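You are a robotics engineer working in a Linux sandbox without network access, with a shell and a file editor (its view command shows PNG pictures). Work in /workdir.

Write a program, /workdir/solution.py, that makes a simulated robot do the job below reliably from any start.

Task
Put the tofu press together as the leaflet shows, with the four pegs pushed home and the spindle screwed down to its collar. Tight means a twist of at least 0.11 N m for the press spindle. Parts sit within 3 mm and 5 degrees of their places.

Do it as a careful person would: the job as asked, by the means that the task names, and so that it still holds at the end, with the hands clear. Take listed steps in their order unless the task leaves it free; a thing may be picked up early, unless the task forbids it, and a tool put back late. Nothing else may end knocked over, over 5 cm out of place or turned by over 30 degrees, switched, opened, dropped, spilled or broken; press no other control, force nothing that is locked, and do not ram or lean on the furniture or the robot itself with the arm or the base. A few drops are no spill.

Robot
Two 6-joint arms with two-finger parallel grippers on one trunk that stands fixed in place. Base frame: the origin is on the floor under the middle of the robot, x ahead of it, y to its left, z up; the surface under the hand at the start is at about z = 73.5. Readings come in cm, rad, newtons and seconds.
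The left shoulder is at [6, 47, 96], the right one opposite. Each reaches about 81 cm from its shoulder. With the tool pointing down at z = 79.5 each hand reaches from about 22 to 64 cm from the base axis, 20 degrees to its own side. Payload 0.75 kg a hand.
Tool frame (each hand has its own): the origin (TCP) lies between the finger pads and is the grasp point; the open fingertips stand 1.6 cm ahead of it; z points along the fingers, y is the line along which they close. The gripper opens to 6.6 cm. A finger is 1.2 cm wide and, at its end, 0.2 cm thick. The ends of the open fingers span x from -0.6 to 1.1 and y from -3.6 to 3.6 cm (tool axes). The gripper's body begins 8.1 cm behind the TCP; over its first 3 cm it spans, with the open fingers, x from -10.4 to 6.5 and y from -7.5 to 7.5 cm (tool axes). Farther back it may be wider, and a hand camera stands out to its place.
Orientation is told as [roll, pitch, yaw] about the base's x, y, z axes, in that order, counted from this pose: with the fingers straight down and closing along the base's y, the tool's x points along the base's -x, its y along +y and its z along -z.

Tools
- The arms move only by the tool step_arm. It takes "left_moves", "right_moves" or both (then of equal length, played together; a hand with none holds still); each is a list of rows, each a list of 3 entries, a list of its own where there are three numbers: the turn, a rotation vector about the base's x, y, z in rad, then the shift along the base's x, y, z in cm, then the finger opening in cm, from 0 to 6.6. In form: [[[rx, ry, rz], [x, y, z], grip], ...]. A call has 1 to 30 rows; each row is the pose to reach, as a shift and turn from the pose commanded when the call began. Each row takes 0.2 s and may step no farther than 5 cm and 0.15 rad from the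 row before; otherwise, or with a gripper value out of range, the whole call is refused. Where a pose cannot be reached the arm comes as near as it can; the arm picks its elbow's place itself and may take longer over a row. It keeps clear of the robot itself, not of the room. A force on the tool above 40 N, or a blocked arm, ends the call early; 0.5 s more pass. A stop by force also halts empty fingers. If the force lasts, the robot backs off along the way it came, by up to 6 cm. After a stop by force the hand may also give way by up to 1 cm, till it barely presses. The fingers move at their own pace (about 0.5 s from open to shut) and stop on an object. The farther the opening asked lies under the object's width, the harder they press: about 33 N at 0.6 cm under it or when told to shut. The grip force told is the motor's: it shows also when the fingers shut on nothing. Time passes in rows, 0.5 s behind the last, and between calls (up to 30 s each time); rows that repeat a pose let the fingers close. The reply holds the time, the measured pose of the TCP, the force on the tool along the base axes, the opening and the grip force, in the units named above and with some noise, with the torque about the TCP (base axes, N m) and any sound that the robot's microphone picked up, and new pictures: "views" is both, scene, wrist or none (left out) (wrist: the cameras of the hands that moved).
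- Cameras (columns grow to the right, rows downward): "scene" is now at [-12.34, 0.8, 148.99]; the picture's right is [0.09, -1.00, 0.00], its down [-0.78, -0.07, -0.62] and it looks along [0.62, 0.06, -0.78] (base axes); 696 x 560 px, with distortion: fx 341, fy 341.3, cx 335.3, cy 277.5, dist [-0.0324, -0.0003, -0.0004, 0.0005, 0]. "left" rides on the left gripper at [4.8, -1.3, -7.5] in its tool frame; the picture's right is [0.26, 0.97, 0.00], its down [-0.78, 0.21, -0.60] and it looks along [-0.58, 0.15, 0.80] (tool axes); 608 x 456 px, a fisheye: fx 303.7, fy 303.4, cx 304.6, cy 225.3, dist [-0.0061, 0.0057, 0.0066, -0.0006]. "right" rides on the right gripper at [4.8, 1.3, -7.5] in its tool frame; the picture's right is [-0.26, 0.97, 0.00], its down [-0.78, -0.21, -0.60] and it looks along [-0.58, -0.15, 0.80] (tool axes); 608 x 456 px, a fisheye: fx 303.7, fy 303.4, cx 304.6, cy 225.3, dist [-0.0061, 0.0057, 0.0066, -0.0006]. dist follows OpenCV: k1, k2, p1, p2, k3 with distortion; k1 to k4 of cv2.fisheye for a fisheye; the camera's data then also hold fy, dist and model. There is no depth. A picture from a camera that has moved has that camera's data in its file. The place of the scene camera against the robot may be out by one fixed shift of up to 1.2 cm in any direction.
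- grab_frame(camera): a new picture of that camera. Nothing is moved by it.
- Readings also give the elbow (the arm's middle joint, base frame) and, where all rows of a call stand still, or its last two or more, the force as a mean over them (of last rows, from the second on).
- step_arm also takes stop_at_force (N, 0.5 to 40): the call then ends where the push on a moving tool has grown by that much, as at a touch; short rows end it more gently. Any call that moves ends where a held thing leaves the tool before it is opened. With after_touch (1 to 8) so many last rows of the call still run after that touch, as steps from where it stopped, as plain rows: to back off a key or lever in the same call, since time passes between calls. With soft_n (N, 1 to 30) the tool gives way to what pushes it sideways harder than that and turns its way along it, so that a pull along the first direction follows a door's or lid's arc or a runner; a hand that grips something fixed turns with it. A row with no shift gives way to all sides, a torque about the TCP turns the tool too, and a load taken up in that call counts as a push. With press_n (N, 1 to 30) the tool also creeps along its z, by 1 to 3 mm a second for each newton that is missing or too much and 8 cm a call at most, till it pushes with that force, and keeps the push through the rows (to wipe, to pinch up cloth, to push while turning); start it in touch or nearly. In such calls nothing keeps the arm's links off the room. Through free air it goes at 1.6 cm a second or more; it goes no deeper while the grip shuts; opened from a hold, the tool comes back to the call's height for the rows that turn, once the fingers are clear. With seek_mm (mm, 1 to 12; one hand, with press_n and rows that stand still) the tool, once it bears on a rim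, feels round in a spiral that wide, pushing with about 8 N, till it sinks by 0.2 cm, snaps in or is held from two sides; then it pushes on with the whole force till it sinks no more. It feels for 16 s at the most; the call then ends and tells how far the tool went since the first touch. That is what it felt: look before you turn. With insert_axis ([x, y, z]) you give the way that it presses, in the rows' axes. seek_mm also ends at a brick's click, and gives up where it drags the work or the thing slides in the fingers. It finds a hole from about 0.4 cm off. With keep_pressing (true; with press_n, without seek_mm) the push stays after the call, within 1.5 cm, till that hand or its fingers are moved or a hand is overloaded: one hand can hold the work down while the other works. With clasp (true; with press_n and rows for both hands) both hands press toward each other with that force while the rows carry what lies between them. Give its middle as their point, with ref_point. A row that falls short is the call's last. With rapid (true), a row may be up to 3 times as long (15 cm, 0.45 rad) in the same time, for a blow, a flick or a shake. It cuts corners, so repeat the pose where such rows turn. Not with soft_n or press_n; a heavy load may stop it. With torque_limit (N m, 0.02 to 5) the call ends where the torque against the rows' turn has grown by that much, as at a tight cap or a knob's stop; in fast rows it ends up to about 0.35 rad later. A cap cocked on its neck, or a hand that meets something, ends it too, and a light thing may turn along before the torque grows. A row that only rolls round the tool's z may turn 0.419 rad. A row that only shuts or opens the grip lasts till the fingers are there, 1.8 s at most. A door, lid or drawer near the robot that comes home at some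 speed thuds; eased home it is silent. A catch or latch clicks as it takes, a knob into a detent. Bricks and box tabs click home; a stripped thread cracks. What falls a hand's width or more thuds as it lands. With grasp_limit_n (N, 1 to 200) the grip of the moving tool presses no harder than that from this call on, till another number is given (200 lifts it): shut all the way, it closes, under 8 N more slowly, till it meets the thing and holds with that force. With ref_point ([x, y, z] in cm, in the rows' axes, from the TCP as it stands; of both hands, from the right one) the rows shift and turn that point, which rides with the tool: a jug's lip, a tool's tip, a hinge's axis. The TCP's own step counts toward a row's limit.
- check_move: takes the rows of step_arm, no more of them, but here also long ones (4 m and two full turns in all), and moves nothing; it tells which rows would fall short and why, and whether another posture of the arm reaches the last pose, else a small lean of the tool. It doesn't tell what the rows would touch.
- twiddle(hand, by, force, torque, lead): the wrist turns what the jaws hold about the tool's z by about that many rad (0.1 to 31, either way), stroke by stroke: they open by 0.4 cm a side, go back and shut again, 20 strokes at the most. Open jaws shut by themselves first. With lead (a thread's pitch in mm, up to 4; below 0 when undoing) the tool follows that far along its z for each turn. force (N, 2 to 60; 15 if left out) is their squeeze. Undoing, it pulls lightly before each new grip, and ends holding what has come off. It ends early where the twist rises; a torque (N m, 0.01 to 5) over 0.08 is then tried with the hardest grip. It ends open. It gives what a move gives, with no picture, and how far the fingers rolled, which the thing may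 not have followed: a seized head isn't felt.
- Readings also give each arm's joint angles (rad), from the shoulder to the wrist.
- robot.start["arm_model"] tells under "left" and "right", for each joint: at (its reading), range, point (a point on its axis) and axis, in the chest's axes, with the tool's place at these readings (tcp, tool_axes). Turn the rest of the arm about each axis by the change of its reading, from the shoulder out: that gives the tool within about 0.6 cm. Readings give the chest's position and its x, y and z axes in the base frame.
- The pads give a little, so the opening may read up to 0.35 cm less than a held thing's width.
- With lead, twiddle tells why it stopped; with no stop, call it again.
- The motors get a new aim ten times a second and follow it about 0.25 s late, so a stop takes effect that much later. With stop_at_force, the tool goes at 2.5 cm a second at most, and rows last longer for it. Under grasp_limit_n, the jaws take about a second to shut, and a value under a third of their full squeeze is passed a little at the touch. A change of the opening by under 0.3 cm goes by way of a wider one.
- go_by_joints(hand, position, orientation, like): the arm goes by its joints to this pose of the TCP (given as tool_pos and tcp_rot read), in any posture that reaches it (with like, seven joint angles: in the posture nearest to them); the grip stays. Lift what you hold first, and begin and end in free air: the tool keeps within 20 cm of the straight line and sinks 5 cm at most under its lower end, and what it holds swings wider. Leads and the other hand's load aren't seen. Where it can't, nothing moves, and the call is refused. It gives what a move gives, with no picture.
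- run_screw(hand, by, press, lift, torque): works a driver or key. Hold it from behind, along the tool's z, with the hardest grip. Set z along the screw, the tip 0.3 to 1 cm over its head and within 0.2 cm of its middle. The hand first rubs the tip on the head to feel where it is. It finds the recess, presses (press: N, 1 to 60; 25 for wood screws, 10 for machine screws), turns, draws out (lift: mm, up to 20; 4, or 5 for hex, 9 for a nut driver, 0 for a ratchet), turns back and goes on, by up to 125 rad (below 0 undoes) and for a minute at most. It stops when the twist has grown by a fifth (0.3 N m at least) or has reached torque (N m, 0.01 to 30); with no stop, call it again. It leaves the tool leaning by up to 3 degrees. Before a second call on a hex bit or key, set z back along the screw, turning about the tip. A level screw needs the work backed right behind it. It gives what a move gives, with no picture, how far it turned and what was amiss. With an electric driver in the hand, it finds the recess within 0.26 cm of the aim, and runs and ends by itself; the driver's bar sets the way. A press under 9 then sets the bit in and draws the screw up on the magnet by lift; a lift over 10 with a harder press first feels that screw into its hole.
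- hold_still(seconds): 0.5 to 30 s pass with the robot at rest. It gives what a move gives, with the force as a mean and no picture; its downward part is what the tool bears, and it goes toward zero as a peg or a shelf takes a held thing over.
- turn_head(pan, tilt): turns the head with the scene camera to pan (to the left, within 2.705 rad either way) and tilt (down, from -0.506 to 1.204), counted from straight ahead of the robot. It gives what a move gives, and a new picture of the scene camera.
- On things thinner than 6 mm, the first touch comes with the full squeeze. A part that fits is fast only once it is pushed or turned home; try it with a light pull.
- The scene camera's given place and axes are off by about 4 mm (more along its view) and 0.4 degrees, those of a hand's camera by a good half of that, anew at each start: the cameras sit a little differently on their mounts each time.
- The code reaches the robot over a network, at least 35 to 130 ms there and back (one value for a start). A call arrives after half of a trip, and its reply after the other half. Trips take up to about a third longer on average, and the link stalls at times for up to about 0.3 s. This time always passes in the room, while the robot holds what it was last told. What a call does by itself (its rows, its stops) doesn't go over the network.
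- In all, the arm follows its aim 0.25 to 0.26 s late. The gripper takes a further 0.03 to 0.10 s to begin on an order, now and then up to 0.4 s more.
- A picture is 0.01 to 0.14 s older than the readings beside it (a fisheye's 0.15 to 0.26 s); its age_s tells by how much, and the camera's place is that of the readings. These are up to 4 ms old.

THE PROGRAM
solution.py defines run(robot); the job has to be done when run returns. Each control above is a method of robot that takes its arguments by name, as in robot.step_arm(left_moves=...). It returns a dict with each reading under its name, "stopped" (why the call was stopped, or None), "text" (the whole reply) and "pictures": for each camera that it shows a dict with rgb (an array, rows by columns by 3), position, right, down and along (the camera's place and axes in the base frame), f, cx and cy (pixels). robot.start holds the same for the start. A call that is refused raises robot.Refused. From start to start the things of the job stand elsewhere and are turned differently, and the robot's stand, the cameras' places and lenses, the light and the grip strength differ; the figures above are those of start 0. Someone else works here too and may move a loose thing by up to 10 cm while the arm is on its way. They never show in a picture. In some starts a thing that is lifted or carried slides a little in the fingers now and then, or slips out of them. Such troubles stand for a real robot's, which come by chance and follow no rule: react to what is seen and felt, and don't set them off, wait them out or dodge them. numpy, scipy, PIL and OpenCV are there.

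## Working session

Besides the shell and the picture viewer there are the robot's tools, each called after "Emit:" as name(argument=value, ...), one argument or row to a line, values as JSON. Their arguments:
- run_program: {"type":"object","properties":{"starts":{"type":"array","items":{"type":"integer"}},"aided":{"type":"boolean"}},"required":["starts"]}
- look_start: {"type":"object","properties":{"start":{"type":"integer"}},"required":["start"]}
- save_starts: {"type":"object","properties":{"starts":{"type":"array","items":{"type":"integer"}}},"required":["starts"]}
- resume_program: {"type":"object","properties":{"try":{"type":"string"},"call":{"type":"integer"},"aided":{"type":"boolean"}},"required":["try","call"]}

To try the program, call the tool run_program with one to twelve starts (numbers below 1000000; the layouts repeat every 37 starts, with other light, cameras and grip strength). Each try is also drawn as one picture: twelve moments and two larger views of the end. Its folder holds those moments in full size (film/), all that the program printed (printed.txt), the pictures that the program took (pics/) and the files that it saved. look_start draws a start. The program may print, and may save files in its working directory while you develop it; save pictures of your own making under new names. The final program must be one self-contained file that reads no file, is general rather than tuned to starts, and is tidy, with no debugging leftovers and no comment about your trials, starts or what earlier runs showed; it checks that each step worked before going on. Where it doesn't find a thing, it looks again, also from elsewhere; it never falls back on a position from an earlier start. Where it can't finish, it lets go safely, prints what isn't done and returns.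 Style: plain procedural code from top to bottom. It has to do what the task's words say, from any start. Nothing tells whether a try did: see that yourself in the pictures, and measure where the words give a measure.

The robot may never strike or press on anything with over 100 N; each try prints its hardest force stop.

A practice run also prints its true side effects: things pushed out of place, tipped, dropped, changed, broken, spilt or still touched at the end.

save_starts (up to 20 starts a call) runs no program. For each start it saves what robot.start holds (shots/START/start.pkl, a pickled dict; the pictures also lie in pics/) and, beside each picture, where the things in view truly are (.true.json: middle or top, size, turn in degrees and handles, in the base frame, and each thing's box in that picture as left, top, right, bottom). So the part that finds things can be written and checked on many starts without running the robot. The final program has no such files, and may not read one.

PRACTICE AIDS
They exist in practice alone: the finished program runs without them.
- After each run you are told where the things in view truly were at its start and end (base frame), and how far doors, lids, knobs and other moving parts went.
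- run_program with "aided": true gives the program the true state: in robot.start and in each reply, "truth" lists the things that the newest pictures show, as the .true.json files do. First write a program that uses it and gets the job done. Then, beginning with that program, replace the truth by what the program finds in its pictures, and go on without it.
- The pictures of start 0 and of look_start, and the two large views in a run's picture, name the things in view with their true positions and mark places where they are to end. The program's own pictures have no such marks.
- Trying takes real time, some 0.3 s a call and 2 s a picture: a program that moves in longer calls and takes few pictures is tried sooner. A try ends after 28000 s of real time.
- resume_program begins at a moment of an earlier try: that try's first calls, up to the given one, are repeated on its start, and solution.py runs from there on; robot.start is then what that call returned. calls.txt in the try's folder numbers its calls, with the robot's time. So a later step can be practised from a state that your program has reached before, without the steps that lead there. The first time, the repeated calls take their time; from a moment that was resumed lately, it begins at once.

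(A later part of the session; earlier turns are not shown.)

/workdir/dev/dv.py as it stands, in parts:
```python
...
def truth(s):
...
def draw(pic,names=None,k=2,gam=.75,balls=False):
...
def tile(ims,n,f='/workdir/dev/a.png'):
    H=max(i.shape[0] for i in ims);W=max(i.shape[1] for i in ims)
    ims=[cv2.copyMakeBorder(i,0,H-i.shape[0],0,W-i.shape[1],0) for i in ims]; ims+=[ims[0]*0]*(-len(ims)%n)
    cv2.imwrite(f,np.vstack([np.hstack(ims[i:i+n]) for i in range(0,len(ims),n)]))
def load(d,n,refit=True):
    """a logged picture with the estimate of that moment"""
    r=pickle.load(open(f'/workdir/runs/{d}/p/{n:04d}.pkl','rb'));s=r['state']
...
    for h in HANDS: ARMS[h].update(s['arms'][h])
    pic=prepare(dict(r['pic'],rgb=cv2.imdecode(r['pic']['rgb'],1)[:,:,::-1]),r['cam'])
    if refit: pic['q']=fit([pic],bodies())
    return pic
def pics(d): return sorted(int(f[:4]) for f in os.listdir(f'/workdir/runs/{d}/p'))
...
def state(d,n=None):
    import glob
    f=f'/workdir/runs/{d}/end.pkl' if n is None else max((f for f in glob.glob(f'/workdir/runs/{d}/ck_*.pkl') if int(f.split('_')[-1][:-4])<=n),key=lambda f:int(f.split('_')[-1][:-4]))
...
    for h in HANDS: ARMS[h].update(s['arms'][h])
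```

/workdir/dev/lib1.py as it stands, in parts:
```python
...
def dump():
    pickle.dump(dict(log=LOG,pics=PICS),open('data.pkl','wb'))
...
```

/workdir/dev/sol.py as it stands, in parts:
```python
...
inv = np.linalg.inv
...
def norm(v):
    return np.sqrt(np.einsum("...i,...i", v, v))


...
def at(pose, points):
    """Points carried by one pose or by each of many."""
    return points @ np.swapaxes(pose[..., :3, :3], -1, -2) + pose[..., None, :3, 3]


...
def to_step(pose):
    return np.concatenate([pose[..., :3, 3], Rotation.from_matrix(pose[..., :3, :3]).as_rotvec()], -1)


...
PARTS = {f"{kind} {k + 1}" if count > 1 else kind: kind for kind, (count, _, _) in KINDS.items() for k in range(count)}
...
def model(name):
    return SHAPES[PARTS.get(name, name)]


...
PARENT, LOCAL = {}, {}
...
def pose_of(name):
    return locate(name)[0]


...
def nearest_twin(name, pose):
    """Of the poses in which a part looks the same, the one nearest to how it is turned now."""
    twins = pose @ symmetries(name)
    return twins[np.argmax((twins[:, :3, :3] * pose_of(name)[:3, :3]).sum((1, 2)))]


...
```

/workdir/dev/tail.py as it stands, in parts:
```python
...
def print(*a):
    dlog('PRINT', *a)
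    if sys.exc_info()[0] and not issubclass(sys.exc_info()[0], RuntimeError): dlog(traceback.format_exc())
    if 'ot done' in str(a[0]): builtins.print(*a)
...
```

```bash
cd /workdir; sed -n 331,640p src/70_task.py
```

```text
    look_after_push(robot, name)
    if not is_started(name, job):
        rub(robot, name, job)
        look_after_push(robot, name)


def push_home(robot, name, job):
    """Push a started part on in steps, rubbing it free where it sticks; True once it goes no farther."""
    hand, level, stalls = PARENT[name], job["kind"] == "peg", 0
    while stalls < 4 and is_started(name, job):
        before = misfit(name, job)[0]
        step = 1.0 if level or before > job["depth"] - 1.1 else 1.6
        aim = max(job["floor"] - (0.2 if level else 0.4), before - step) - (0.05 if level else 0.2) * stalls
        glide(robot, hand, tool_at(name, job, aim), 0.6, 0)
        look_after_push(robot, name)
        if aim < job["floor"] - 0.15 and is_home(name, job, 0.3 if level else 0.06 * stalls):
            return True
        if before - misfit(name, job)[0] < 0.35:
            stalls += 1
            rub(robot, name, job)
            look_after_push(robot, name)
    return False


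def draw_out(robot, hand):
    """Draw a hand's load straight back along its own axis, if it is in or at the mouth of its place."""
    name = held_by(hand)
    if name and name != "bed":
        job = job_for(name)
        height, aside, _ = misfit(name, job)
        if -2 < height < job["depth"] + 0.6 and aside < 2.5:
            glide(robot, hand, shift((job["depth"] + 1.2 - height) * pose_of(name)[:3, Z]) @ pose_of(hand), learning=0)
            look_after_push(robot, name)


def poke(robot, name, job):
    """Push a started peg home with the fingertips, which leave it again without dragging it."""
    hand, tool = plan_poke(name, job)

    def tool_before(height):
        return goal_of(job) @ shift((0, 0, height)) @ tool

    travel(robot, hand, joints_for(hand, tool_before(misfit(name, job)[0] + POKE_RUN)), POKE_OPENING)
    look(robot, [hand])
    for gap in (1.9, 0.9):
        glide(robot, hand, tool_before(misfit(name, job)[0] + gap), 0.6)
    look(robot, [hand])
    for _ in range(3):
        short = (inv(goal_of(job)) @ pose_of(hand) @ inv(tool))[Z, 3]
        if short > 0.03:
            glide(robot, hand, tool_before(-0.25 - short * (short < 0.4)), 0.25, 0)
    LOCAL[name] = LOCAL[name] @ shift((0, 0, -misfit(name, job)[0]))
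    glide(robot, hand, tool_before(0.6), 0.15, 0)
    glide(robot, hand, tool_before(POKE_RUN))
    loosen(name, JOLT)
    shaken(hand)
    look(robot, [hand], name)


def centre(robot, name, job):
    """Nudge the lid, by its handle or by the block on it, to the middle of its play in the mould."""
    hand, aim = PARENT[name], (inv(seat_of(job)) @ goal_of(job))[:3, 3] * [1, 1, 0]
    for _ in range(5):
        off = (inv(seat_of(job)) @ pose_of(name))[:3, 3] * [1, 1, 0]
        if norm(off) < 0.1:
            break
        aim = np.clip(aim - 0.7 * off, -0.4, 0.4)
        glide(robot, hand, nearest_twin(name, seat_of(job) @ shift(aim)) @ inv(LOCAL[name]), learning=0)
        shaken(hand)
        look(robot)


def place(robot, name, job):
    """Push a part home from over its place, and let go."""
    for attempt in range(4):
        watch(robot, name, job, attempt > 0)
        look(robot, doubted=name)
        if not is_started(name, job):
            start_in(robot, name, job)
        if push_home(robot, name, job):
            if job["kind"] in ("lid", "block"):
                centre(robot, name, job)
            return let_go(robot, name, "bed")
        draw_out(robot, PARENT[name])
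    raise RuntimeError("it does not go in")


def fit_part(robot, job, variety):
    """Take a job's next step from how things stand; True once its part is seen to be home."""
    spare = [name for name in PARTS if PARTS[name] == job["kind"] and name not in SEATS]
    known = [name for name in spare if name in PARENT]
    held = [name for name in known if PARENT[name] in HANDS]
    started = [name for name in known if is_started(name, job)]
    if held and held == started:
        place(robot, held[0], job)
    elif held:
        name, hand = held[0], PARENT[held[0]]
        get_clear(robot, hand, [UP])
        costs = placing_costs(hand, name, job, symmetries(name) @ inv(LOCAL[name]), ARMS[hand]["holding"], slack=1)
        if costs.min() < np.inf:
            hover = goal_of(job) @ symmetries(name)[costs.argmin()] @ shift((0, 0, job["hover"]))
            travel(robot, hand, joints_for(hand, hover @ inv(LOCAL[name])))
            place(robot, name, job)
        else:
            hand_over(robot, name, job, variety)
    elif started and is_home(started[0], job, min(0.1, 0.03 * (variety + job["tries"]))):
        FITTED[job["label"]], SEATS[started[0]] = started[0], inv(pose_of("bed")) @ nearest_twin(started[0], seat_of(job))
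        job["tries"] = 0
    elif started and job["kind"] == "peg" and variety % 3 < 2:
        job["tries"] += 1
        poke(robot, started[0], job)
    elif known and not started and not is_placeable(known[0], job):
        make_way(robot, ["bed"], lambda name: is_placeable(known[0], job), variety)
    elif known:
        job["tries"] += bool(started)
        pick = plan_pick(job, started or known, variety) or easiest_pick(started or known, variety)
        if pick:
            take(robot, *pick)
        else:
            make_way(robot, known, is_grippable, variety)
    else:
        survey(robot, [name for name in PARTS if name not in PARENT], True)
    return job["label"] in FITTED


# ---------------------------------------------------------------- screwing the spindle down

SIXTH = PI / 3
PITCH = 0.5
TWIST = 0.2


def plan_stroke():
    """The hand that turns the spindle, its grasp on the knob, and how far it can turn in one stroke."""
    tools, widths, _ = GRASPS["spindle"]
    tools, options = tools[:, widths == KNOB_WIDTH].reshape(-1, 4, 4), []
    levels = pose_of("spindle") @ shift([(0, 0, 0), (0, 0, -misfit("spindle", JOBS["spindle"])[0])])
    for hand in HANDS:
        for sweep in (SIXTH, 2 * SIXTH):
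            poses = [level @ turn(Z, -angle) for level in levels for angle in np.linspace(0, sweep, 4)]
            costs = holding_costs(hand, "spindle", poses, tools, WIDE - 0.6) + 3 / sweep
            options.append((costs.min(), hand, tools[costs.argmin()], sweep))
    cost, hand, grasp, sweep = min(options, key=lambda option: option[0])
    if cost == np.inf:
        raise RuntimeError("no hand can turn the spindle")
    return hand, grasp, sweep


def turn_left(end):
    """How far the spindle has still to turn, clockwise, to stand as at the end of a stroke."""
    return to_step(inv(pose_of("bed") @ end) @ pose_of("spindle"))[5]


def on_thread():
    """The spindle's pose, set upright in the middle of its hole."""
    goal = goal_of(JOBS["spindle"])
    error = inv(goal) @ pose_of("spindle")
    return goal @ shift((0, 0, error[Z, 3])) @ turn(Z, np.arctan2(error[Y, X], error[X, X]))


def tighten(robot, job, variety):
    """Turn the spindle down by its knob, stroke by stroke, to the job's stop height or until it is tight on its collar."""
    hand, grasp, sweep = plan_stroke()
    travel(robot, OTHER[hand], parking(OTHER[hand]))
    reach_for(robot, hand, "spindle", grasp, KNOB_WIDTH)
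    end, proof = inv(pose_of("bed")) @ on_thread() @ turn(Z, -sweep), 0
    for _ in range(40):
        height = misfit("spindle", job)[0]
        grip(robot, hand, "spindle", grasp, KNOB_WIDTH)
        pace = 0.12 if height > 0.15 + PITCH * sweep / (2 * PI) else 0.035
        angles = np.arange(pace, max(turn_left(end), 0.3) + pace / 2, pace)
        poses = on_thread() @ turn(Z, -angles) @ shift(np.outer(angles, (0, 0, -PITCH / (2 * PI))))
        stopped = follow(robot, hand, joints_for(hand, poses @ inv(LOCAL["spindle"])), 0, torque_limit=TWIST)
        attach("spindle", "bed")
        LOCAL["spindle"] = inv(pose_of("bed")) @ on_thread()
        set_grip(robot, hand, WIDE)
        loosen("spindle", [0.05, 0.05, 0.15, 0.01, 0.01, 0.08])
        loosen("bed", 3 * JOLT * FLAT)
        look(robot, [hand])
        # Two stops on the twist, with the collar seen to be down, prove it tight.
        proof = proof + (1 if stopped else 0.3) if misfit("spindle", job)[0] < 0.2 else 0
        if proof >= 2 or misfit("spindle", job)[0] < job["stop_height"]:
            back_off(robot, hand, "spindle")
            return True
        back = SIXTH * int((sweep - turn_left(end)) / SIXTH + 0.3)
        LOCAL["spindle"] = LOCAL["spindle"] @ turn(Z, back)
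        angles = np.linspace(back, 0, int(back / 0.13) + 2)
        follow(robot, hand, joints_for(hand, on_thread() @ turn(Z, -angles) @ grasp), 0.6)
        if norm((pose_of(hand) - on_thread() @ grasp)[:3, 3]) > 0.18:
            glide(robot, hand, on_thread() @ grasp, learning=0)
    raise RuntimeError("the spindle does not come down")


# ---------------------------------------------------------------- the whole job

def carry_on(robot, step, job):
    """Repeat a step until it reports success; after a setback, draw both hands clear and look round."""
    setbacks, clear = 0, True
    for _ in range(30):
        try:
            if not clear:
                clear = True
                for hand in HANDS:
                    draw_out(robot, hand)
                    get_clear(robot, hand, [UP] if held_by(hand) else [-pose_of(hand)[:3, Z], UP])
                if "bed" in PARENT:
                    look(robot, ["scene", *HANDS])
            if step(robot, job, setbacks):
                return True
        except (RuntimeError, LookupError, ValueError, robot.Refused) as setback:
            print(f"{job['label']}: {setback}")
            setbacks, clear = setbacks + 1, False
            if setbacks > 7:
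                break
    return False


def is_in_place(label):
    """Whether a job's part has been fitted and, as far as the estimate tells, still is."""
    held_down = any(PARTS[name] == HELD_DOWN_BY.get(JOBS[label]["kind"]) for name in SEATS)
    return label in FITTED and (held_down or is_home(FITTED[label], JOBS[label], slack=0.14))


def inspect(robot, job, variety):
    """Look closely at a fitted part, and count it as loose again if it is not home."""
    name = FITTED[job["label"]]
    hand = "left" if pose_of(name)[Y, 3] > pose_of("bed")[Y, 3] - 3 else "right"
    points = at(pose_of(name), model(name)["points"])
    look_at(robot, hand, points, 9 + np.ptp(points, axis=0).max(), [pose_of(name)[:3, Z]] * 3)
    loosen(name, JOLT)
    look(robot, [hand], name)
    if not is_home(name, job, slack=0.04):
        del FITTED[job["label"]], SEATS[name]
    return True


def work_through(robot):
    """Fit, in the leaflet's order, whatever is not in place; True if every part then is."""
    for _ in range(3 * len(JOBS)):
        job = next((job for label, job in JOBS.items() if not is_in_place(label)), None)
        if job is None:
            break
        if job["label"] in FITTED:
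            carry_on(robot, inspect, job)
        else:
            carry_on(robot, draw_bed_near, job)
            if not carry_on(robot, fit_part, job):
                break
    return len(FITTED) == len(JOBS)


def secure_pegs(robot):
    """Go round the pegs, the upper ones first, pushing home any that has worked out, until all four are seen home."""
    sound = 0
    for job in 4 * [job for job in JOBS.values() if job["kind"] == "peg"][::-1]:
        if job["label"] in FITTED:
            carry_on(robot, inspect, job)
        sound = sound + 1 if job["label"] in FITTED else int(carry_on(robot, fit_part, job))
        if sound == 4:
            break


def withdraw(robot, job, variety):
    """Set down whatever is still held and take both hands clear."""
    for hand in HANDS:
        if held_by(hand):
            put_down(robot, held_by(hand))
    for hand in HANDS:
        travel(robot, hand, parking(hand))
    return True


def find_all(robot, job, variety):
    get_bearings(robot)
    survey(robot, [name for name in PARTS if name not in PARENT])
    return True


def assemble(robot):
    """Fit all parts and screw the spindle down; True if it is tight.

    Screwing rocks the pegs loose, so they are seen to before the last turn and after it.
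    """
    for step in (draw_bed_near, fetch_early):
        carry_on(robot, step, dict(label="making room"))
    tight = False
    if work_through(robot):
        for stop_height in (0.45, -np.inf):
            tight = carry_on(robot, tighten, dict(JOBS["spindle"], stop_height=stop_height))
            secure_pegs(robot)
    return tight


def run(robot):
    begin_estimate(robot.start)
    begin_arms()
    tight = carry_on(robot, find_all, dict(label="finding the parts")) and assemble(robot)
    carry_on(robot, withdraw, dict(label="withdrawing"))
    left = [label for label in JOBS if not is_in_place(label)] + ([] if tight else ["screwing the spindle down"])
    print("Not done: " + ", ".join(left) if left else "The press is put together.")
```

```bash
cd /workdir; cat build.py dev/tail.py dev/cap.py dev/stop1.py dev/stub.py dev/dv.py dev/ed.py; ls runs | tail -30
```

```text
import glob,sys
src=''.join(open(f).read() for f in sorted(glob.glob('/workdir/src/*.py'))).rstrip()+'\n'
open('/workdir/dev/sol.py','w').write(src)
if len(sys.argv)>1:
    open('/workdir/solution.py','w').write(src+''.join('\n\n'+open(f'/workdir/dev/{t}.py').read() for t in sys.argv[1:] if t!='final'))
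print(src.count('\n'),'lines')
# ================= DEV ONLY =================
import pickle, time, traceback, copy, os, sys, builtins
cv2.setNumThreads(1)
np.set_printoptions(precision=2, suppress=True, linewidth=200)
DEV = dict(n=0, t=0, job=None, pics=0, truth={}, resume=None, stop=None)
def dlog(*a):
    with open('log.txt', 'a') as f: builtins.print(f"{DEV['n']:4d} {DEV['t']:6.1f}", *a, file=f)
def ddump(fn, o):
    with open(fn, 'ab') as f: pickle.dump(o, f)
def print(*a):
    dlog('PRINT', *a)
    if sys.exc_info()[0] and not issubclass(sys.exc_info()[0], RuntimeError): dlog(traceback.format_exc())
    if 'ot done' in str(a[0]): builtins.print(*a)
def dstate():
    p, l, c = remember()
    return dict(parent=p, local=l, cov=c, arms=copy.deepcopy(ARMS), fitted=dict(FITTED), seats=dict(SEATS), n=DEV['n'], job=DEV['job'])
class Spy:
    def __init__(s, r): s.r = r; s.start = r.start; s.Refused = r.Refused
    def __getattr__(s, k):
        def call(**kw):
            o = getattr(s.r, k)(**kw); DEV['n'] += 1; DEV['t'] = o.get('t', DEV['t']); DEV['o'] = o if 't' in o else DEV.get('o')
            ddump('calls.pkl', dict(n=DEV['n'], k=k, kw=kw, who=sys._getframe(1).f_code.co_name, arms=copy.deepcopy(ARMS), r={a: b for a, b in o.items() if a != 'pictures'}))
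            for c, p in (o.get('pictures') or {}).items():
                os.makedirs('p', exist_ok=True)
                pickle.dump(dict(cam=c, pic=dict(p, rgb=cv2.imencode('.jpg', p['rgb'][:, :, ::-1], [1, 96, cv2.IMWRITE_JPEG_SAMPLING_FACTOR, cv2.IMWRITE_JPEG_SAMPLING_FACTOR_444])[1]), state=dstate(), truth=o.get('truth')), open(f"p/{DEV['n']:04d}.pkl", 'wb'))
            for l in o.get('text', '').split('\n'):
                if 'stops so far' not in l and any(w in l.lower() for w in ('sound', 'heard', 'micro', 'reach', 'stop', 'short', 'clear')): dlog('TEXT', l[:300])
            return o
        return call
def _wrap(name, after):
    f = globals()[name]
    def g(*a, **k):
        t = time.process_time(); o = f(*a, **k); after(o, time.process_time() - t, *a, **k); return o
    globals()[name] = g
def _mis():
    j = JOBS.get(DEV['job']); o = ''
    for n in PARTS:
        if j and n in PARENT and 'bed' in PARENT and PARTS[n] == j['kind'] and PARENT[n] != 'mat' and (n not in FITTED.values() or n == 'spindle'):
            e = to_step(inv(nearest_twin(n, goal_of(j))) @ pose_of(n))
            if norm(e[:3]) < 12: o += f" mis{e[:3]}{np.degrees(e[3:]).round(1)}"
    return o
def _follow(st, t, robot, hand, path, *a, **k):
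    e = pose_of(hand)[:3, 3] - tool_pose(hand, np.array(path[-1]))[:3, 3]; f = sys._getframe(2); o = DEV['o']
    dlog(f"{f.f_back.f_code.co_name}.{f.f_code.co_name} {hand[0]} n{len(path)} e{e} F{o[hand + '_force']} M{o[hand + '_ft_torque']} w{o[hand + '_grip_width']}" + _mis() + (' STOPPED' if st else ''))
def _look(o, t, robot, *a, **k):
    q = o[1]; j = JOBS.get(DEV['job'])
    dlog('LOOK', ''.join(p['camera'][0] for p in o[0]), f'{t:.1f}s', ' '.join(f"{n}:{a:.0f}/{b:.2f}" for n, (a, b) in q.items() if a > 8 and (b < .55 or n == 'bed' or j and PARTS.get(n) == j['kind'])), 'bed', to_step(LOCAL['bed'])[[0, 1, 5]] * [1, 1, 57.3] if 'bed' in PARENT else '', _mis())
_wrap('follow', _follow); _wrap('look', _look)
_wrap('regain', lambda o, t, name, *a: dlog('REGAIN', name, o))
_wrap('grip', lambda o, t, robot, hand, name, grasp, width, *a: dlog('GRIP', hand, name, 'w', ARMS[hand]['width'], width, 'at', grasp[:3, 3], 'z', grasp[:3, 2], 'tilt', int(np.degrees(np.arccos(-pose_of(hand)[2, 2]))), 'off', to_step(LOCAL[name] @ grasp)))
_wrap('survey', lambda o, t, *a: dlog('SURVEY', f'{t:.1f}s', {n: pose_of(n)[:3, 3].round(1).tolist() + [round(float(pose_of(n)[2, 2]), 1)] for n in bodies()}, [LOCAL[h + ' joints'] * 1000 for h in HANDS]))
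_wrap('slide', lambda o, t, robot, name, hand, g, w, steps: dlog('SLID', name, hand, to_step(steps[-1]), pose_of(name)[:3, 3], np.degrees(to_step(pose_of(name))[5]).round()))
_carry_on, _run = carry_on, run
def carry_on(robot, step, job):
    if step is draw_bed_near and bed_excess() < 1: return True
    if job['label'] == DEV['stop']: raise SystemError('stop')
    DEV['job'] = job['label']; dlog('JOB', step.__name__, job['label']); pickle.dump(dict(dstate(), t=DEV['t']), open(f"ck_{DEV['n']}.pkl", 'wb'))
    o = _carry_on(robot, step, job)
    if DEV.get('after'): DEV['after'](robot, step, job, o)
    return o
START = int(os.getcwd().split('start')[-1].split('_')[0]) if 'start' in os.getcwd() else -1
def run(robot):
    spy = Spy(robot); t0 = time.time()
    try:
        if robot.start['t'] > 1:
            import glob
            cks = [pickle.load(open(f, 'rb')) for f in glob.glob('/workdir/dev/resume/*.pkl')]
            s = min(cks, key=lambda s: sum(norm(s['arms'][h]['read'] - read_joints(robot.start, h)) for h in HANDS))
            restore((s['parent'], s['local'], s['cov'])); FITTED.update(s['fitted']); SEATS.update(s['seats']); DEV['n'] = s['n']
            for h in HANDS: ARMS[h].update(s['arms'][h])
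            (DEV['resume'] or assemble)(spy); carry_on(spy, withdraw, dict(label='withdrawing')); print('Not done:', [l for l in JOBS if not is_in_place(l)])
        else: _run(spy)
    except Exception:
        dlog(traceback.format_exc()); builtins.print(traceback.format_exc()[-150:])
    pickle.dump(dstate(), open('end.pkl', 'wb'))
    dlog('END', len(FITTED), f'wall {time.time() - t0:.0f} cpu {time.process_time():.0f}')
_send = send
def send(robot, *a, **k):
    if DEV['t'] > 2300: raise SystemError('time')
    return _send(robot, *a, **k)
DEV['stop'] = 'making room'
"""kinematic stub with perfect perception: tests planning only"""
from dv import *
import sys
class Robot:
    Refused=ZeroDivisionError
    def __init__(s,st):
        s.start=st;s.T={h:tool_pose(h,read_joints(st,h)+lead(h,read_joints(st,h))) for h in HANDS};s.q={h:read_joints(st,h) for h in HANDS};s.w={h:6.6 for h in HANDS};s.t=0;s.n=0;s.obj={h:0 for h in HANDS}
    def reply(s):
        r=dict(stopped=None,text='',t=s.t)
        for h in HANDS:
            T=tool_pose(h,s.q[h]);r[h+'_tool_pos']=T[:3,3];r[h+'_tcp_rot']=Rotation.from_matrix((T@turn(Y,PI))[:3,:3]).as_euler('xyz');r[h+'_grip_width']=s.w[h];r[h+'_ft_torque']=[0,0,0];r[h+'_force']=[0,0,0]
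        return r
    def step_arm(s,**k):
        for h in HANDS:
            rows=k.get(h+'_moves')
            if not rows: continue
            assert len(rows)<=30;T0=s.T[h]
            for a,b,g in rows:
                T=shift(T0[:3,3]+b);T[:3,:3]=Rotation.from_rotvec(a).as_matrix()@T0[:3,:3];d=to_step(inv(s.T[h])@T);assert norm(d[:3])<5 and norm(d[3:])<.15,d
                s.T[h]=T;c=joints_for(h,T);l=lead(h,c);B=lead(h,c,1)-l;c=c-l;s.q[h]=np.clip(s.q[h],c-B,c+B);s.w[h]=g if g>0 else s.obj[h]
            n=len(rows)
        s.t+=.2*n+.6;s.n+=1
        return dict(s.reply(),stopped='twist' if 'torque_limit' in k and misfit('spindle',JOBS['spindle'])[0]<.05 else None)
LOG=[];J=[JOBS['spindle']]
def look(robot,cameras=HANDS,*a,**k): robot.t+=.9;robot.pics+=len(cameras);return [],{n:(99,.9) for n in bodies()}
sol.look=look
g0=sol.grip
def grip(robot,hand,name,grasp,width,*a):
    robot.obj[hand]=width;g0(robot,hand,name,grasp,width,*a);LOG.append(hand[0].upper()+'%d'%np.degrees(np.arccos(min(1,-pose_of(hand)[2,2]))))
sol.grip=grip
b0=sol.back_off
def back_off(robot,hand,name,*a):
    if PARENT[name]=='bed':
        q=posture(hand);LOG.append('>%d'%np.degrees(np.arccos(min(1,-pose_of(hand)[2,2])))+('!%.1f'%strain(q) if strain(q)>1 else ''))
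    b0(robot,hand,name,*a)
    if PARENT[name]=='bed': LOCAL[name]=LOCAL[name]@shift((0,0,J[0]['floor']-misfit(name,J[0])[0]))
sol.back_off=back_off
s0=sol.slide
def slide(robot,name,hand,grasp,width,steps):
    robot.obj[hand]=width;LOG.append(f'[slide {name} {hand[0]} {((pose_of(name)@steps[-1]-pose_of(name))[:2,3]).round(0)} {to_step(steps[-1])[5]:.1f}]');s0(robot,name,hand,grasp,width,steps)
sol.slide=slide
p0=sol.put_down
def put_down(robot,name): p0(robot,name);LOCAL[name]=shift(.3*UP)@LOCAL[name];LOG.append(f'[down {name} {pose_of(name)[:2,3].round()}]')
sol.put_down=put_down
sol.survey=lambda robot,*a:[travel(robot,h,parking(h)) for h in HANDS]
SP=pickle.load(open('/workdir/dev/spindles.pkl','rb')) if os.path.exists('/workdir/dev/spindles.pkl') else {}
def setup(s):
    st=pickle.load(open(f'/workdir/shots/{s}/start.pkl','rb'));r=Robot(st);r.pics=0;tr=truth(s)
    begin_estimate(st);begin_arms();FITTED.clear()
    for n,T in tr.items(): put(n,None if n=='mat' else 'mat',T,JOLT)
    rng=np.random.default_rng(s)
    for n in PARTS:
        while n not in PARENT:
            p=at(tr['mat'],rng.uniform((-22,-42,0),(10,-8,0))[None])
            if all(body_distance(m,at(inv(pose_of(m)),p+(0,0,2.5)))[0]>(2.4 if m=='mat' else 4) for m in bodies()): put(n,'mat',shift(p[0])@turn(Z,rng.uniform(0,6)),JOLT)
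    for h in HANDS: follow(r,h,[parking(h)])
    return r
if __name__=='__main__':
  for s in map(int,sys.argv[1:]):
    r=setup(s);t=time.time();LOG.clear()
    for j in JOBS.values():
        LOG.append(' '+j['kind'][:3]+':');J[0]=j
        carry_on(r,draw_bed_near,j)
        if not carry_on(r,fit_part,j): LOG.append('FAIL');break
    else:
        try: h,g,sw=plan_stroke();LOG.append(' turn:%s%d/%d'%(h[0],np.degrees(np.arccos(-g[2,2])),round(np.degrees(sw))))
        except RuntimeError as e: LOG.append(' turn:FAIL')
    print(s,f'cpu{time.time()-t:.0f} t{r.t:.0f} p{r.pics}',''.join(LOG),flush=True)
  import resource;print('rss MB',resource.getrusage(resource.RUSAGE_SELF).ru_maxrss/1000)
import os
os.environ['OPENBLAS_NUM_THREADS']='1'
import pickle,json,time,sys
import sol
from sol import *
np.set_printoptions(precision=3,suppress=True,linewidth=170)
KIND={'press bed':'bed','long mould side':'long side','short mould side':'short side','drain slat':'slat','press upright':'upright','locking peg':'peg','press lid':'lid','round pressure block':'block','press beam':'beam'}
def tpose(t):
    k=KIND[t['name']]; T=shift(t['centre'])@turn(Z,np.radians(t['yaw']))
    if k=='peg': return k,T@turn(X,PI/2)@shift((0,0,-3.4))
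    return k,T@shift((0,0,-t['size'][2]/2))
def truth(s):
    T={}
    for c in ['scene','left','right']:
        for t in json.load(open(f'/workdir/shots/{s%37}/pics/000_{c}.true.json'))['things']: T[(t['name'],tuple(t['centre']))]=t
    out={}
    for t in T.values():
        k,P=tpose(t); out[next(n for n in PARTS if PARTS[n]==k and n not in out)]=P
    o=np.mean([T[:2,3] for k,T in out.items() if 'long' in k],0)-[46,41.25]
    return {'mat':shift((56.5+o[0],2.5+o[1],74.7)),**out}
def draw(pic,names=None,k=2,gam=.75,balls=False):
    im=cv2.resize((255*(pic['rgb'][:,:,::-1]/255)**gam).astype(np.uint8),None,fx=k,fy=k,interpolation=cv2.INTER_CUBIC)
    e=expected_edges(pic,names or bodies())
    if balls:
        b=pic['balls']
        for c in b[b[:,2]>0]:
            a=unit(np.cross(c[:3],[1,.1,0]));d=unit(np.cross(c[:3],a));t=np.linspace(0,6.28,20)[:,None]
            cv2.polylines(im,[((project(pic,c[:3]+c[3]*(a*np.cos(t)+d*np.sin(t)))+.5)*k).astype(np.int32)],True,(255,120,0))
    for u,c in zip(e['pixels'],e['lone']):
        cv2.circle(im,tuple(np.round(((u+.5)*k-.5)*16).astype(int).tolist()),8,(0,255,0) if c else (0,255,255),-1,cv2.LINE_AA,4)
    return im
def tile(ims,n,f='/workdir/dev/a.png'):
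    H=max(i.shape[0] for i in ims);W=max(i.shape[1] for i in ims)
    ims=[cv2.copyMakeBorder(i,0,H-i.shape[0],0,W-i.shape[1],0) for i in ims]; ims+=[ims[0]*0]*(-len(ims)%n)
    cv2.imwrite(f,np.vstack([np.hstack(ims[i:i+n]) for i in range(0,len(ims),n)]))
def load(d,n,refit=True):
    """a logged picture with the estimate of that moment"""
    r=pickle.load(open(f'/workdir/runs/{d}/p/{n:04d}.pkl','rb'));s=r['state']
    restore((s['parent'],s['local'],s['cov']));FITTED.clear();FITTED.update(s['fitted']);SEATS.clear();SEATS.update(s.get('seats') or {n:LOCAL[n] for n in FITTED.values()})
    for h in HANDS: ARMS[h].update(s['arms'][h])
    pic=prepare(dict(r['pic'],rgb=cv2.imdecode(r['pic']['rgb'],1)[:,:,::-1]),r['cam'])
    if refit: pic['q']=fit([pic],bodies())
    return pic
def pics(d): return sorted(int(f[:4]) for f in os.listdir(f'/workdir/runs/{d}/p'))
def wire(im,pic,name,k=2,first=1):
    b=model(name);V=inv(camera_pose(pic))@pose_of(name)
    for f,hf,rd in list(zip(b['frames'],b['half'],b['round']))[first:]:
        P=at(V@f,solid_edges(hf,rd)[0]);P=P[P[:,2]>1]
        for u in project(pic,P): cv2.circle(im,tuple(np.round(((u+.5)*k-.5)*16).astype(int).tolist()),8,(0,0,255),-1,cv2.LINE_AA,4)
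    return im
def crop(im,pic,p,w,h,k=2):
    u=(project(pic,at(inv(camera_pose(pic)),np.array(p,float)[None]))[0]*k).astype(int);x,y=max(0,u[0]-w//2),max(0,u[1]-h//2);return im[y:y+h,x:x+w]
def state(d,n=None):
    import glob
    f=f'/workdir/runs/{d}/end.pkl' if n is None else max((f for f in glob.glob(f'/workdir/runs/{d}/ck_*.pkl') if int(f.split('_')[-1][:-4])<=n),key=lambda f:int(f.split('_')[-1][:-4]))
    s=pickle.load(open(f,'rb'));restore((s['parent'],s['local'],s['cov']));FITTED.clear();FITTED.update(s['fitted']);SEATS.clear();SEATS.update(s.get('seats') or {n:LOCAL[n] for n in FITTED.values()})
    for h in HANDS: ARMS[h].update(s['arms'][h])
def sub(f,a,b,n=1):
    import glob
    f=glob.glob(f'/workdir/src/{f}*')[0];s=open(f).read();assert a in s,(f,a);open(f,'w').write(s.replace(a,b) if n==0 else s.replace(a,b,n))
def func(f,name,new):
    """replace a top-level function"""
    import glob,re
    f=glob.glob(f'/workdir/src/{f}*')[0];s=open(f).read();m=re.search(r'^def '+name+r'\(.*?(?=^[^\s]|\Z)',s,re.S|re.M);assert m,name
    tail=m[0][len(m[0].rstrip('\n')):]
    open(f,'w').write(s[:m.start()]+(new.strip('\n')+tail if new.strip() else '')+s[m.end():])
009_start77
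009_start81
009_start82
009_start84
010_start117
010_start154
010_start43
010_start6
010_start80
011_start41
011_start42
011_start49
011_start53
011_start55
011_start56
011_start58
011_start60
011_start63
011_start66
012_start0
012_start1
012_start11
012_start13
012_start14
012_start15
012_start17
012_start2
012_start20
012_start22
012_start9
```

```bash
cd /workdir/dev; cat > sv.py <<'E'
"""evaluate survey-only runs"""
from dv import *
import glob
SP=pickle.load(open('spindles.pkl','rb'))
for d in sorted(glob.glob('/workdir/runs/'+sys.argv[1]),key=lambda d:int(d.split('start')[-1])):
    d=os.path.basename(d);s=int(d.split('start')[-1])
    cks=sorted(int(f.split('_')[-1][:-4]) for f in glob.glob(f'/workdir/runs/{d}/ck_*.pkl'))
    state(d,cks[1] if len(cks)>1 else None);tr=truth(s)
    off=tr['mat']@inv(pose_of('mat'))
    out=[]
    for n,T in tr.items():
        if n=='mat':continue
        c=at(T,model(n)['cloud']).mean(0)
        e=min([(norm(at(off@pose_of(m),model(m)['cloud']).mean(0)-c),m) for m in PARTS if m in PARENT and PARTS[m]==PARTS[n]]+[(99,None)])
        a=0
        if e[1] and PARTS[n] not in('peg','block'): a=np.degrees(norm(to_step(inv(nearest_twin(e[1],inv(off)@T))@pose_of(e[1]))[3:]))
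        if e[0]>.5 or a>4: out.append(f'{n}:{e[0]:.1f}/{a:.0f}')
    sp=off@pose_of('spindle') if 'spindle' in PARENT else None
    print(s,s%37,'missing',[n for n in PARTS if n not in PARENT],'notruth',[n for n in PARTS if n not in tr and n!='spindle'],out,'spindle',None if sp is None else (sp[:3,3].round(1),sp[2,2].round(2)),'block',pose_of('block')[2,2].round(2) if 'block' in PARENT else None)
    if len(sys.argv)>2 and sp is not None: SP[s%37]=sp
if len(sys.argv)>2: pickle.dump(SP,open('spindles.pkl','wb'))
print(sorted(SP))
E
python sv.py '012*' save; python sv.py '011*'; tail -n2 ../runs/012_start9/log.txt
```

```text
0 0 missing [] notruth [] ['bed:1.1/0'] spindle (array([ 58.5, -33.1,  74.7]), np.float64(1.0)) block 1.0
1 1 missing ['upright 2'] notruth [] ['bed:1.1/0', 'upright 2:27.5/31'] spindle (array([ 62.8, -24.1,  74.8]), np.float64(1.0)) block 1.0
2 2 missing [] notruth [] ['bed:1.1/0'] spindle (array([ 61. , -12.9,  74.8]), np.float64(1.0)) block 1.0
9 9 missing [] notruth [] ['bed:1.1/0'] spindle (array([ 52.9, -34.5,  74.8]), np.float64(1.0)) block 1.0
11 11 missing ['block'] notruth [] ['bed:1.1/0', 'block:99.0/0'] spindle (array([ 53.7, -39.7,  83.2]), np.float64(-1.0)) block None
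13 13 missing ['block'] notruth [] ['bed:1.1/0', 'block:99.0/0'] spindle (array([ 54.3, -45.1,  75.4]), np.float64(0.19)) block None
14 14 missing [] notruth [] ['bed:1.1/0'] spindle (array([ 59.6, -28.6,  74.7]), np.float64(1.0)) block 1.0
15 15 missing ['peg 1'] notruth [] ['bed:1.1/0', 'peg 4:5.0/0', 'beam:0.6/0'] spindle (array([ 62.5, -39.6,  74.7]), np.float64(1.0)) block 1.0
17 17 missing ['block'] notruth [] ['bed:1.1/0', 'block:99.0/0'] spindle (array([ 55.9, -38.9,  83.2]), np.float64(-1.0)) block None
20 20 missing [] notruth [] ['bed:1.1/0', 'beam:0.7/0'] spindle (array([ 64.4, -13.2,  74.8]), np.float64(1.0)) block 1.0
22 22 missing [] notruth [] ['bed:1.1/0'] spindle (array([ 67.5, -34.9,  74.7]), np.float64(1.0)) block 1.0
[0, 1, 2, 3, 4, 5, 6, 7, 8, 9, 10, 11, 12, 13, 14, 15, 16, 17, 18, 19, 20, 21, 22, 23, 26, 29]
41 4 missing [] notruth [] ['bed:1.1/0'] spindle (array([ 71.5, -11.3,  74.8]), np.float64(1.0)) block 1.0
42 5 missing [] notruth [] ['beam:0.7/0'] spindle (array([ 64.6, -26.1,  74.8]), np.float64(1.0)) block 1.0
49 12 missing [] notruth [] ['bed:1.1/0'] spindle (array([ 45.8, -17.8,  74.8]), np.float64(1.0)) block 1.0
53 16 missing [] notruth [] ['bed:1.1/0'] spindle (array([ 38.6, -37.1,  74.7]), np.float64(1.0)) block 1.0
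55 18 missing [] notruth [] ['bed:1.1/0'] spindle (array([66.5, -4.6, 74.8]), np.float64(1.0)) block 1.0
56 19 missing [] notruth [] ['bed:1.1/0'] spindle (array([ 70.3, -27.1,  74.7]), np.float64(1.0)) block 1.0
58 21 missing [] notruth [] ['beam:0.6/0'] spindle (array([ 53. , -37. ,  74.8]), np.float64(1.0)) block 1.0
60 23 missing ['block'] notruth [] ['bed:1.1/0', 'block:99.0/0'] spindle (array([ 61.4, -33.1,  83.2]), np.float64(-1.0)) block None
63 26 missing [] notruth [] ['bed:1.1/0'] spindle (array([ 71.1, -12.3,  74.8]), np.float64(1.0)) block 1.0
66 29 missing [] notruth [] ['bed:1.1/0'] spindle (array([ 65. , -37.5,  74.7]), np.float64(1.0)) block 1.0
[0, 1, 2, 3, 4, 5, 6, 7, 8, 9, 10, 11, 12, 13, 14, 15, 16, 17, 18, 19, 20, 21, 22, 23, 26, 29]

  25   40.2 END 0 wall 113 cpu 8
```

```bash
cd /workdir/dev; cat > w1.py <<'E'
from dv import *
ims=[]
for d in sys.argv[1:]:
    ns=pics(d);print(d,ns[:10])
    for n in ns[5:7]:
        p=load(d,n);print(n,p['camera'])
        ims.append(draw(p,k=1))
tile(ims,2)
E
python w1.py 012_start11 012_start13 012_start17; python - <<'E'
import sys; sys.path.insert(0,'/workdir/dev')
from dv import *
for s in (11,13,17,23,1): 
    tr=truth(s);print(s,{n:T[:3,3].round(1) for n,T in tr.items() if n in('block','upright 1','upright 2','lid')})
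E
```

```text
012_start11 [3, 6, 9, 13, 16, 19, 22, 25]
19 right
22 right
012_start13 [3, 6, 9, 13, 16, 19, 22, 25]
19 right
22 right
012_start17 [3, 6, 9, 13, 16, 19, 22, 25]
19 right
22 right
11 {'upright 1': array([62. , -2.5, 74.7]), 'upright 2': array([ 60.7, -28.4,  74.7]), 'lid': array([31.9, -5.3, 74.7]), 'block': array([ 53.8, -39.2,  74.7])}
13 {'upright 1': array([61.8,  3.4, 74.7]), 'upright 2': array([ 66.2, -37.6,  74.7]), 'lid': array([33.9,  4.7, 74.7]), 'block': array([ 49.5, -39.5,  74.7])}
17 {'upright 1': array([63.5, -5.3, 74.7]), 'upright 2': array([ 59.9, -30.7,  74.7]), 'lid': array([33.8,  2.5, 74.7]), 'block': array([ 55.9, -39. ,  74.7])}
23 {'upright 1': array([ 35. , -36.5,  74.7]), 'upright 2': array([ 52.4, -27.2,  74.7]), 'lid': array([33.8,  2.5, 74.7]), 'block': array([ 61.1, -33.2,  74.7])}
1 {'upright 1': array([ 54.6, -22.6,  74.7]), 'upright 2': array([ 32.9, -39.7,  74.7]), 'lid': array([33.8,  2.5, 74.7]), 'block': array([ 40.8, -37.4,  74.7])}
```

View /workdir/dev/a.png

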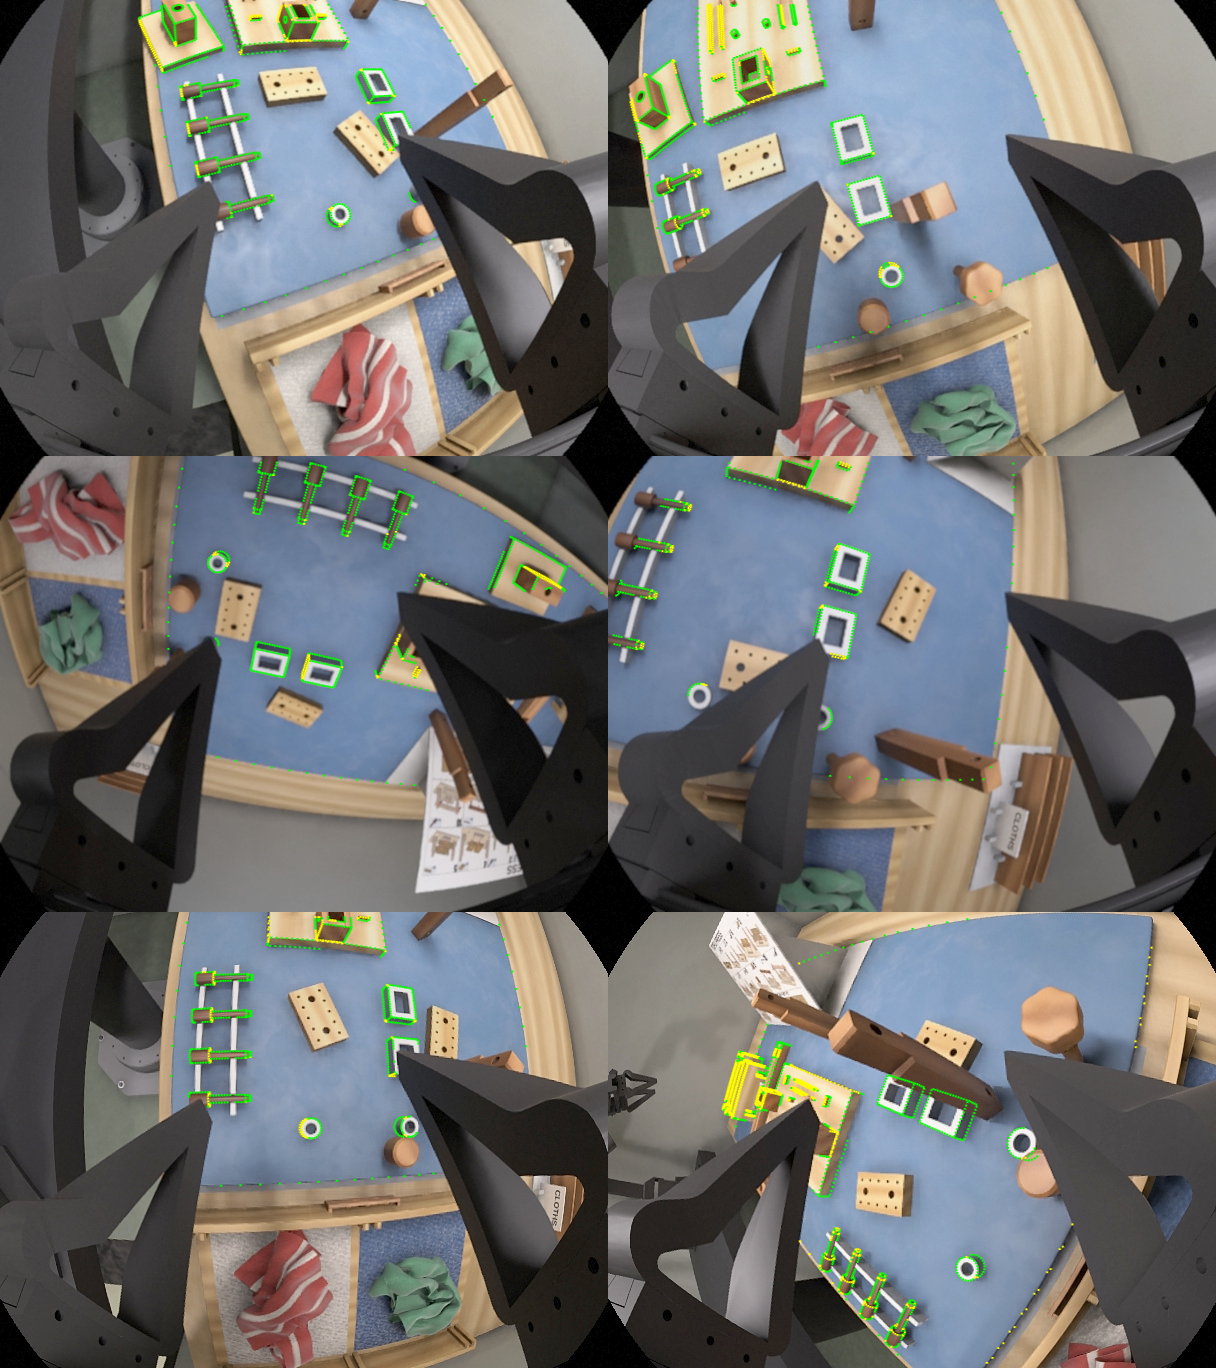

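```bash
cd /workdir/dev; ls ../runs | grep -E 'start(3|40|77|114)$'; python w1.py 012_start1 012_start15 011_start60 009_start77
```

```text
006_start3
009_start40
009_start77
012_start1 [3, 6, 9, 13, 16, 19, 22, 25]
19 right
22 right
012_start15 [3, 6, 9, 13, 16, 19, 22, 25]
19 right
22 right
011_start60 [3, 6, 9, 13, 16, 19, 22, 25, 28, 33]
19 right
22 right
009_start77 [3, 6, 9, 13, 16, 19, 22, 25, 29, 33]
19 right
22 right
```

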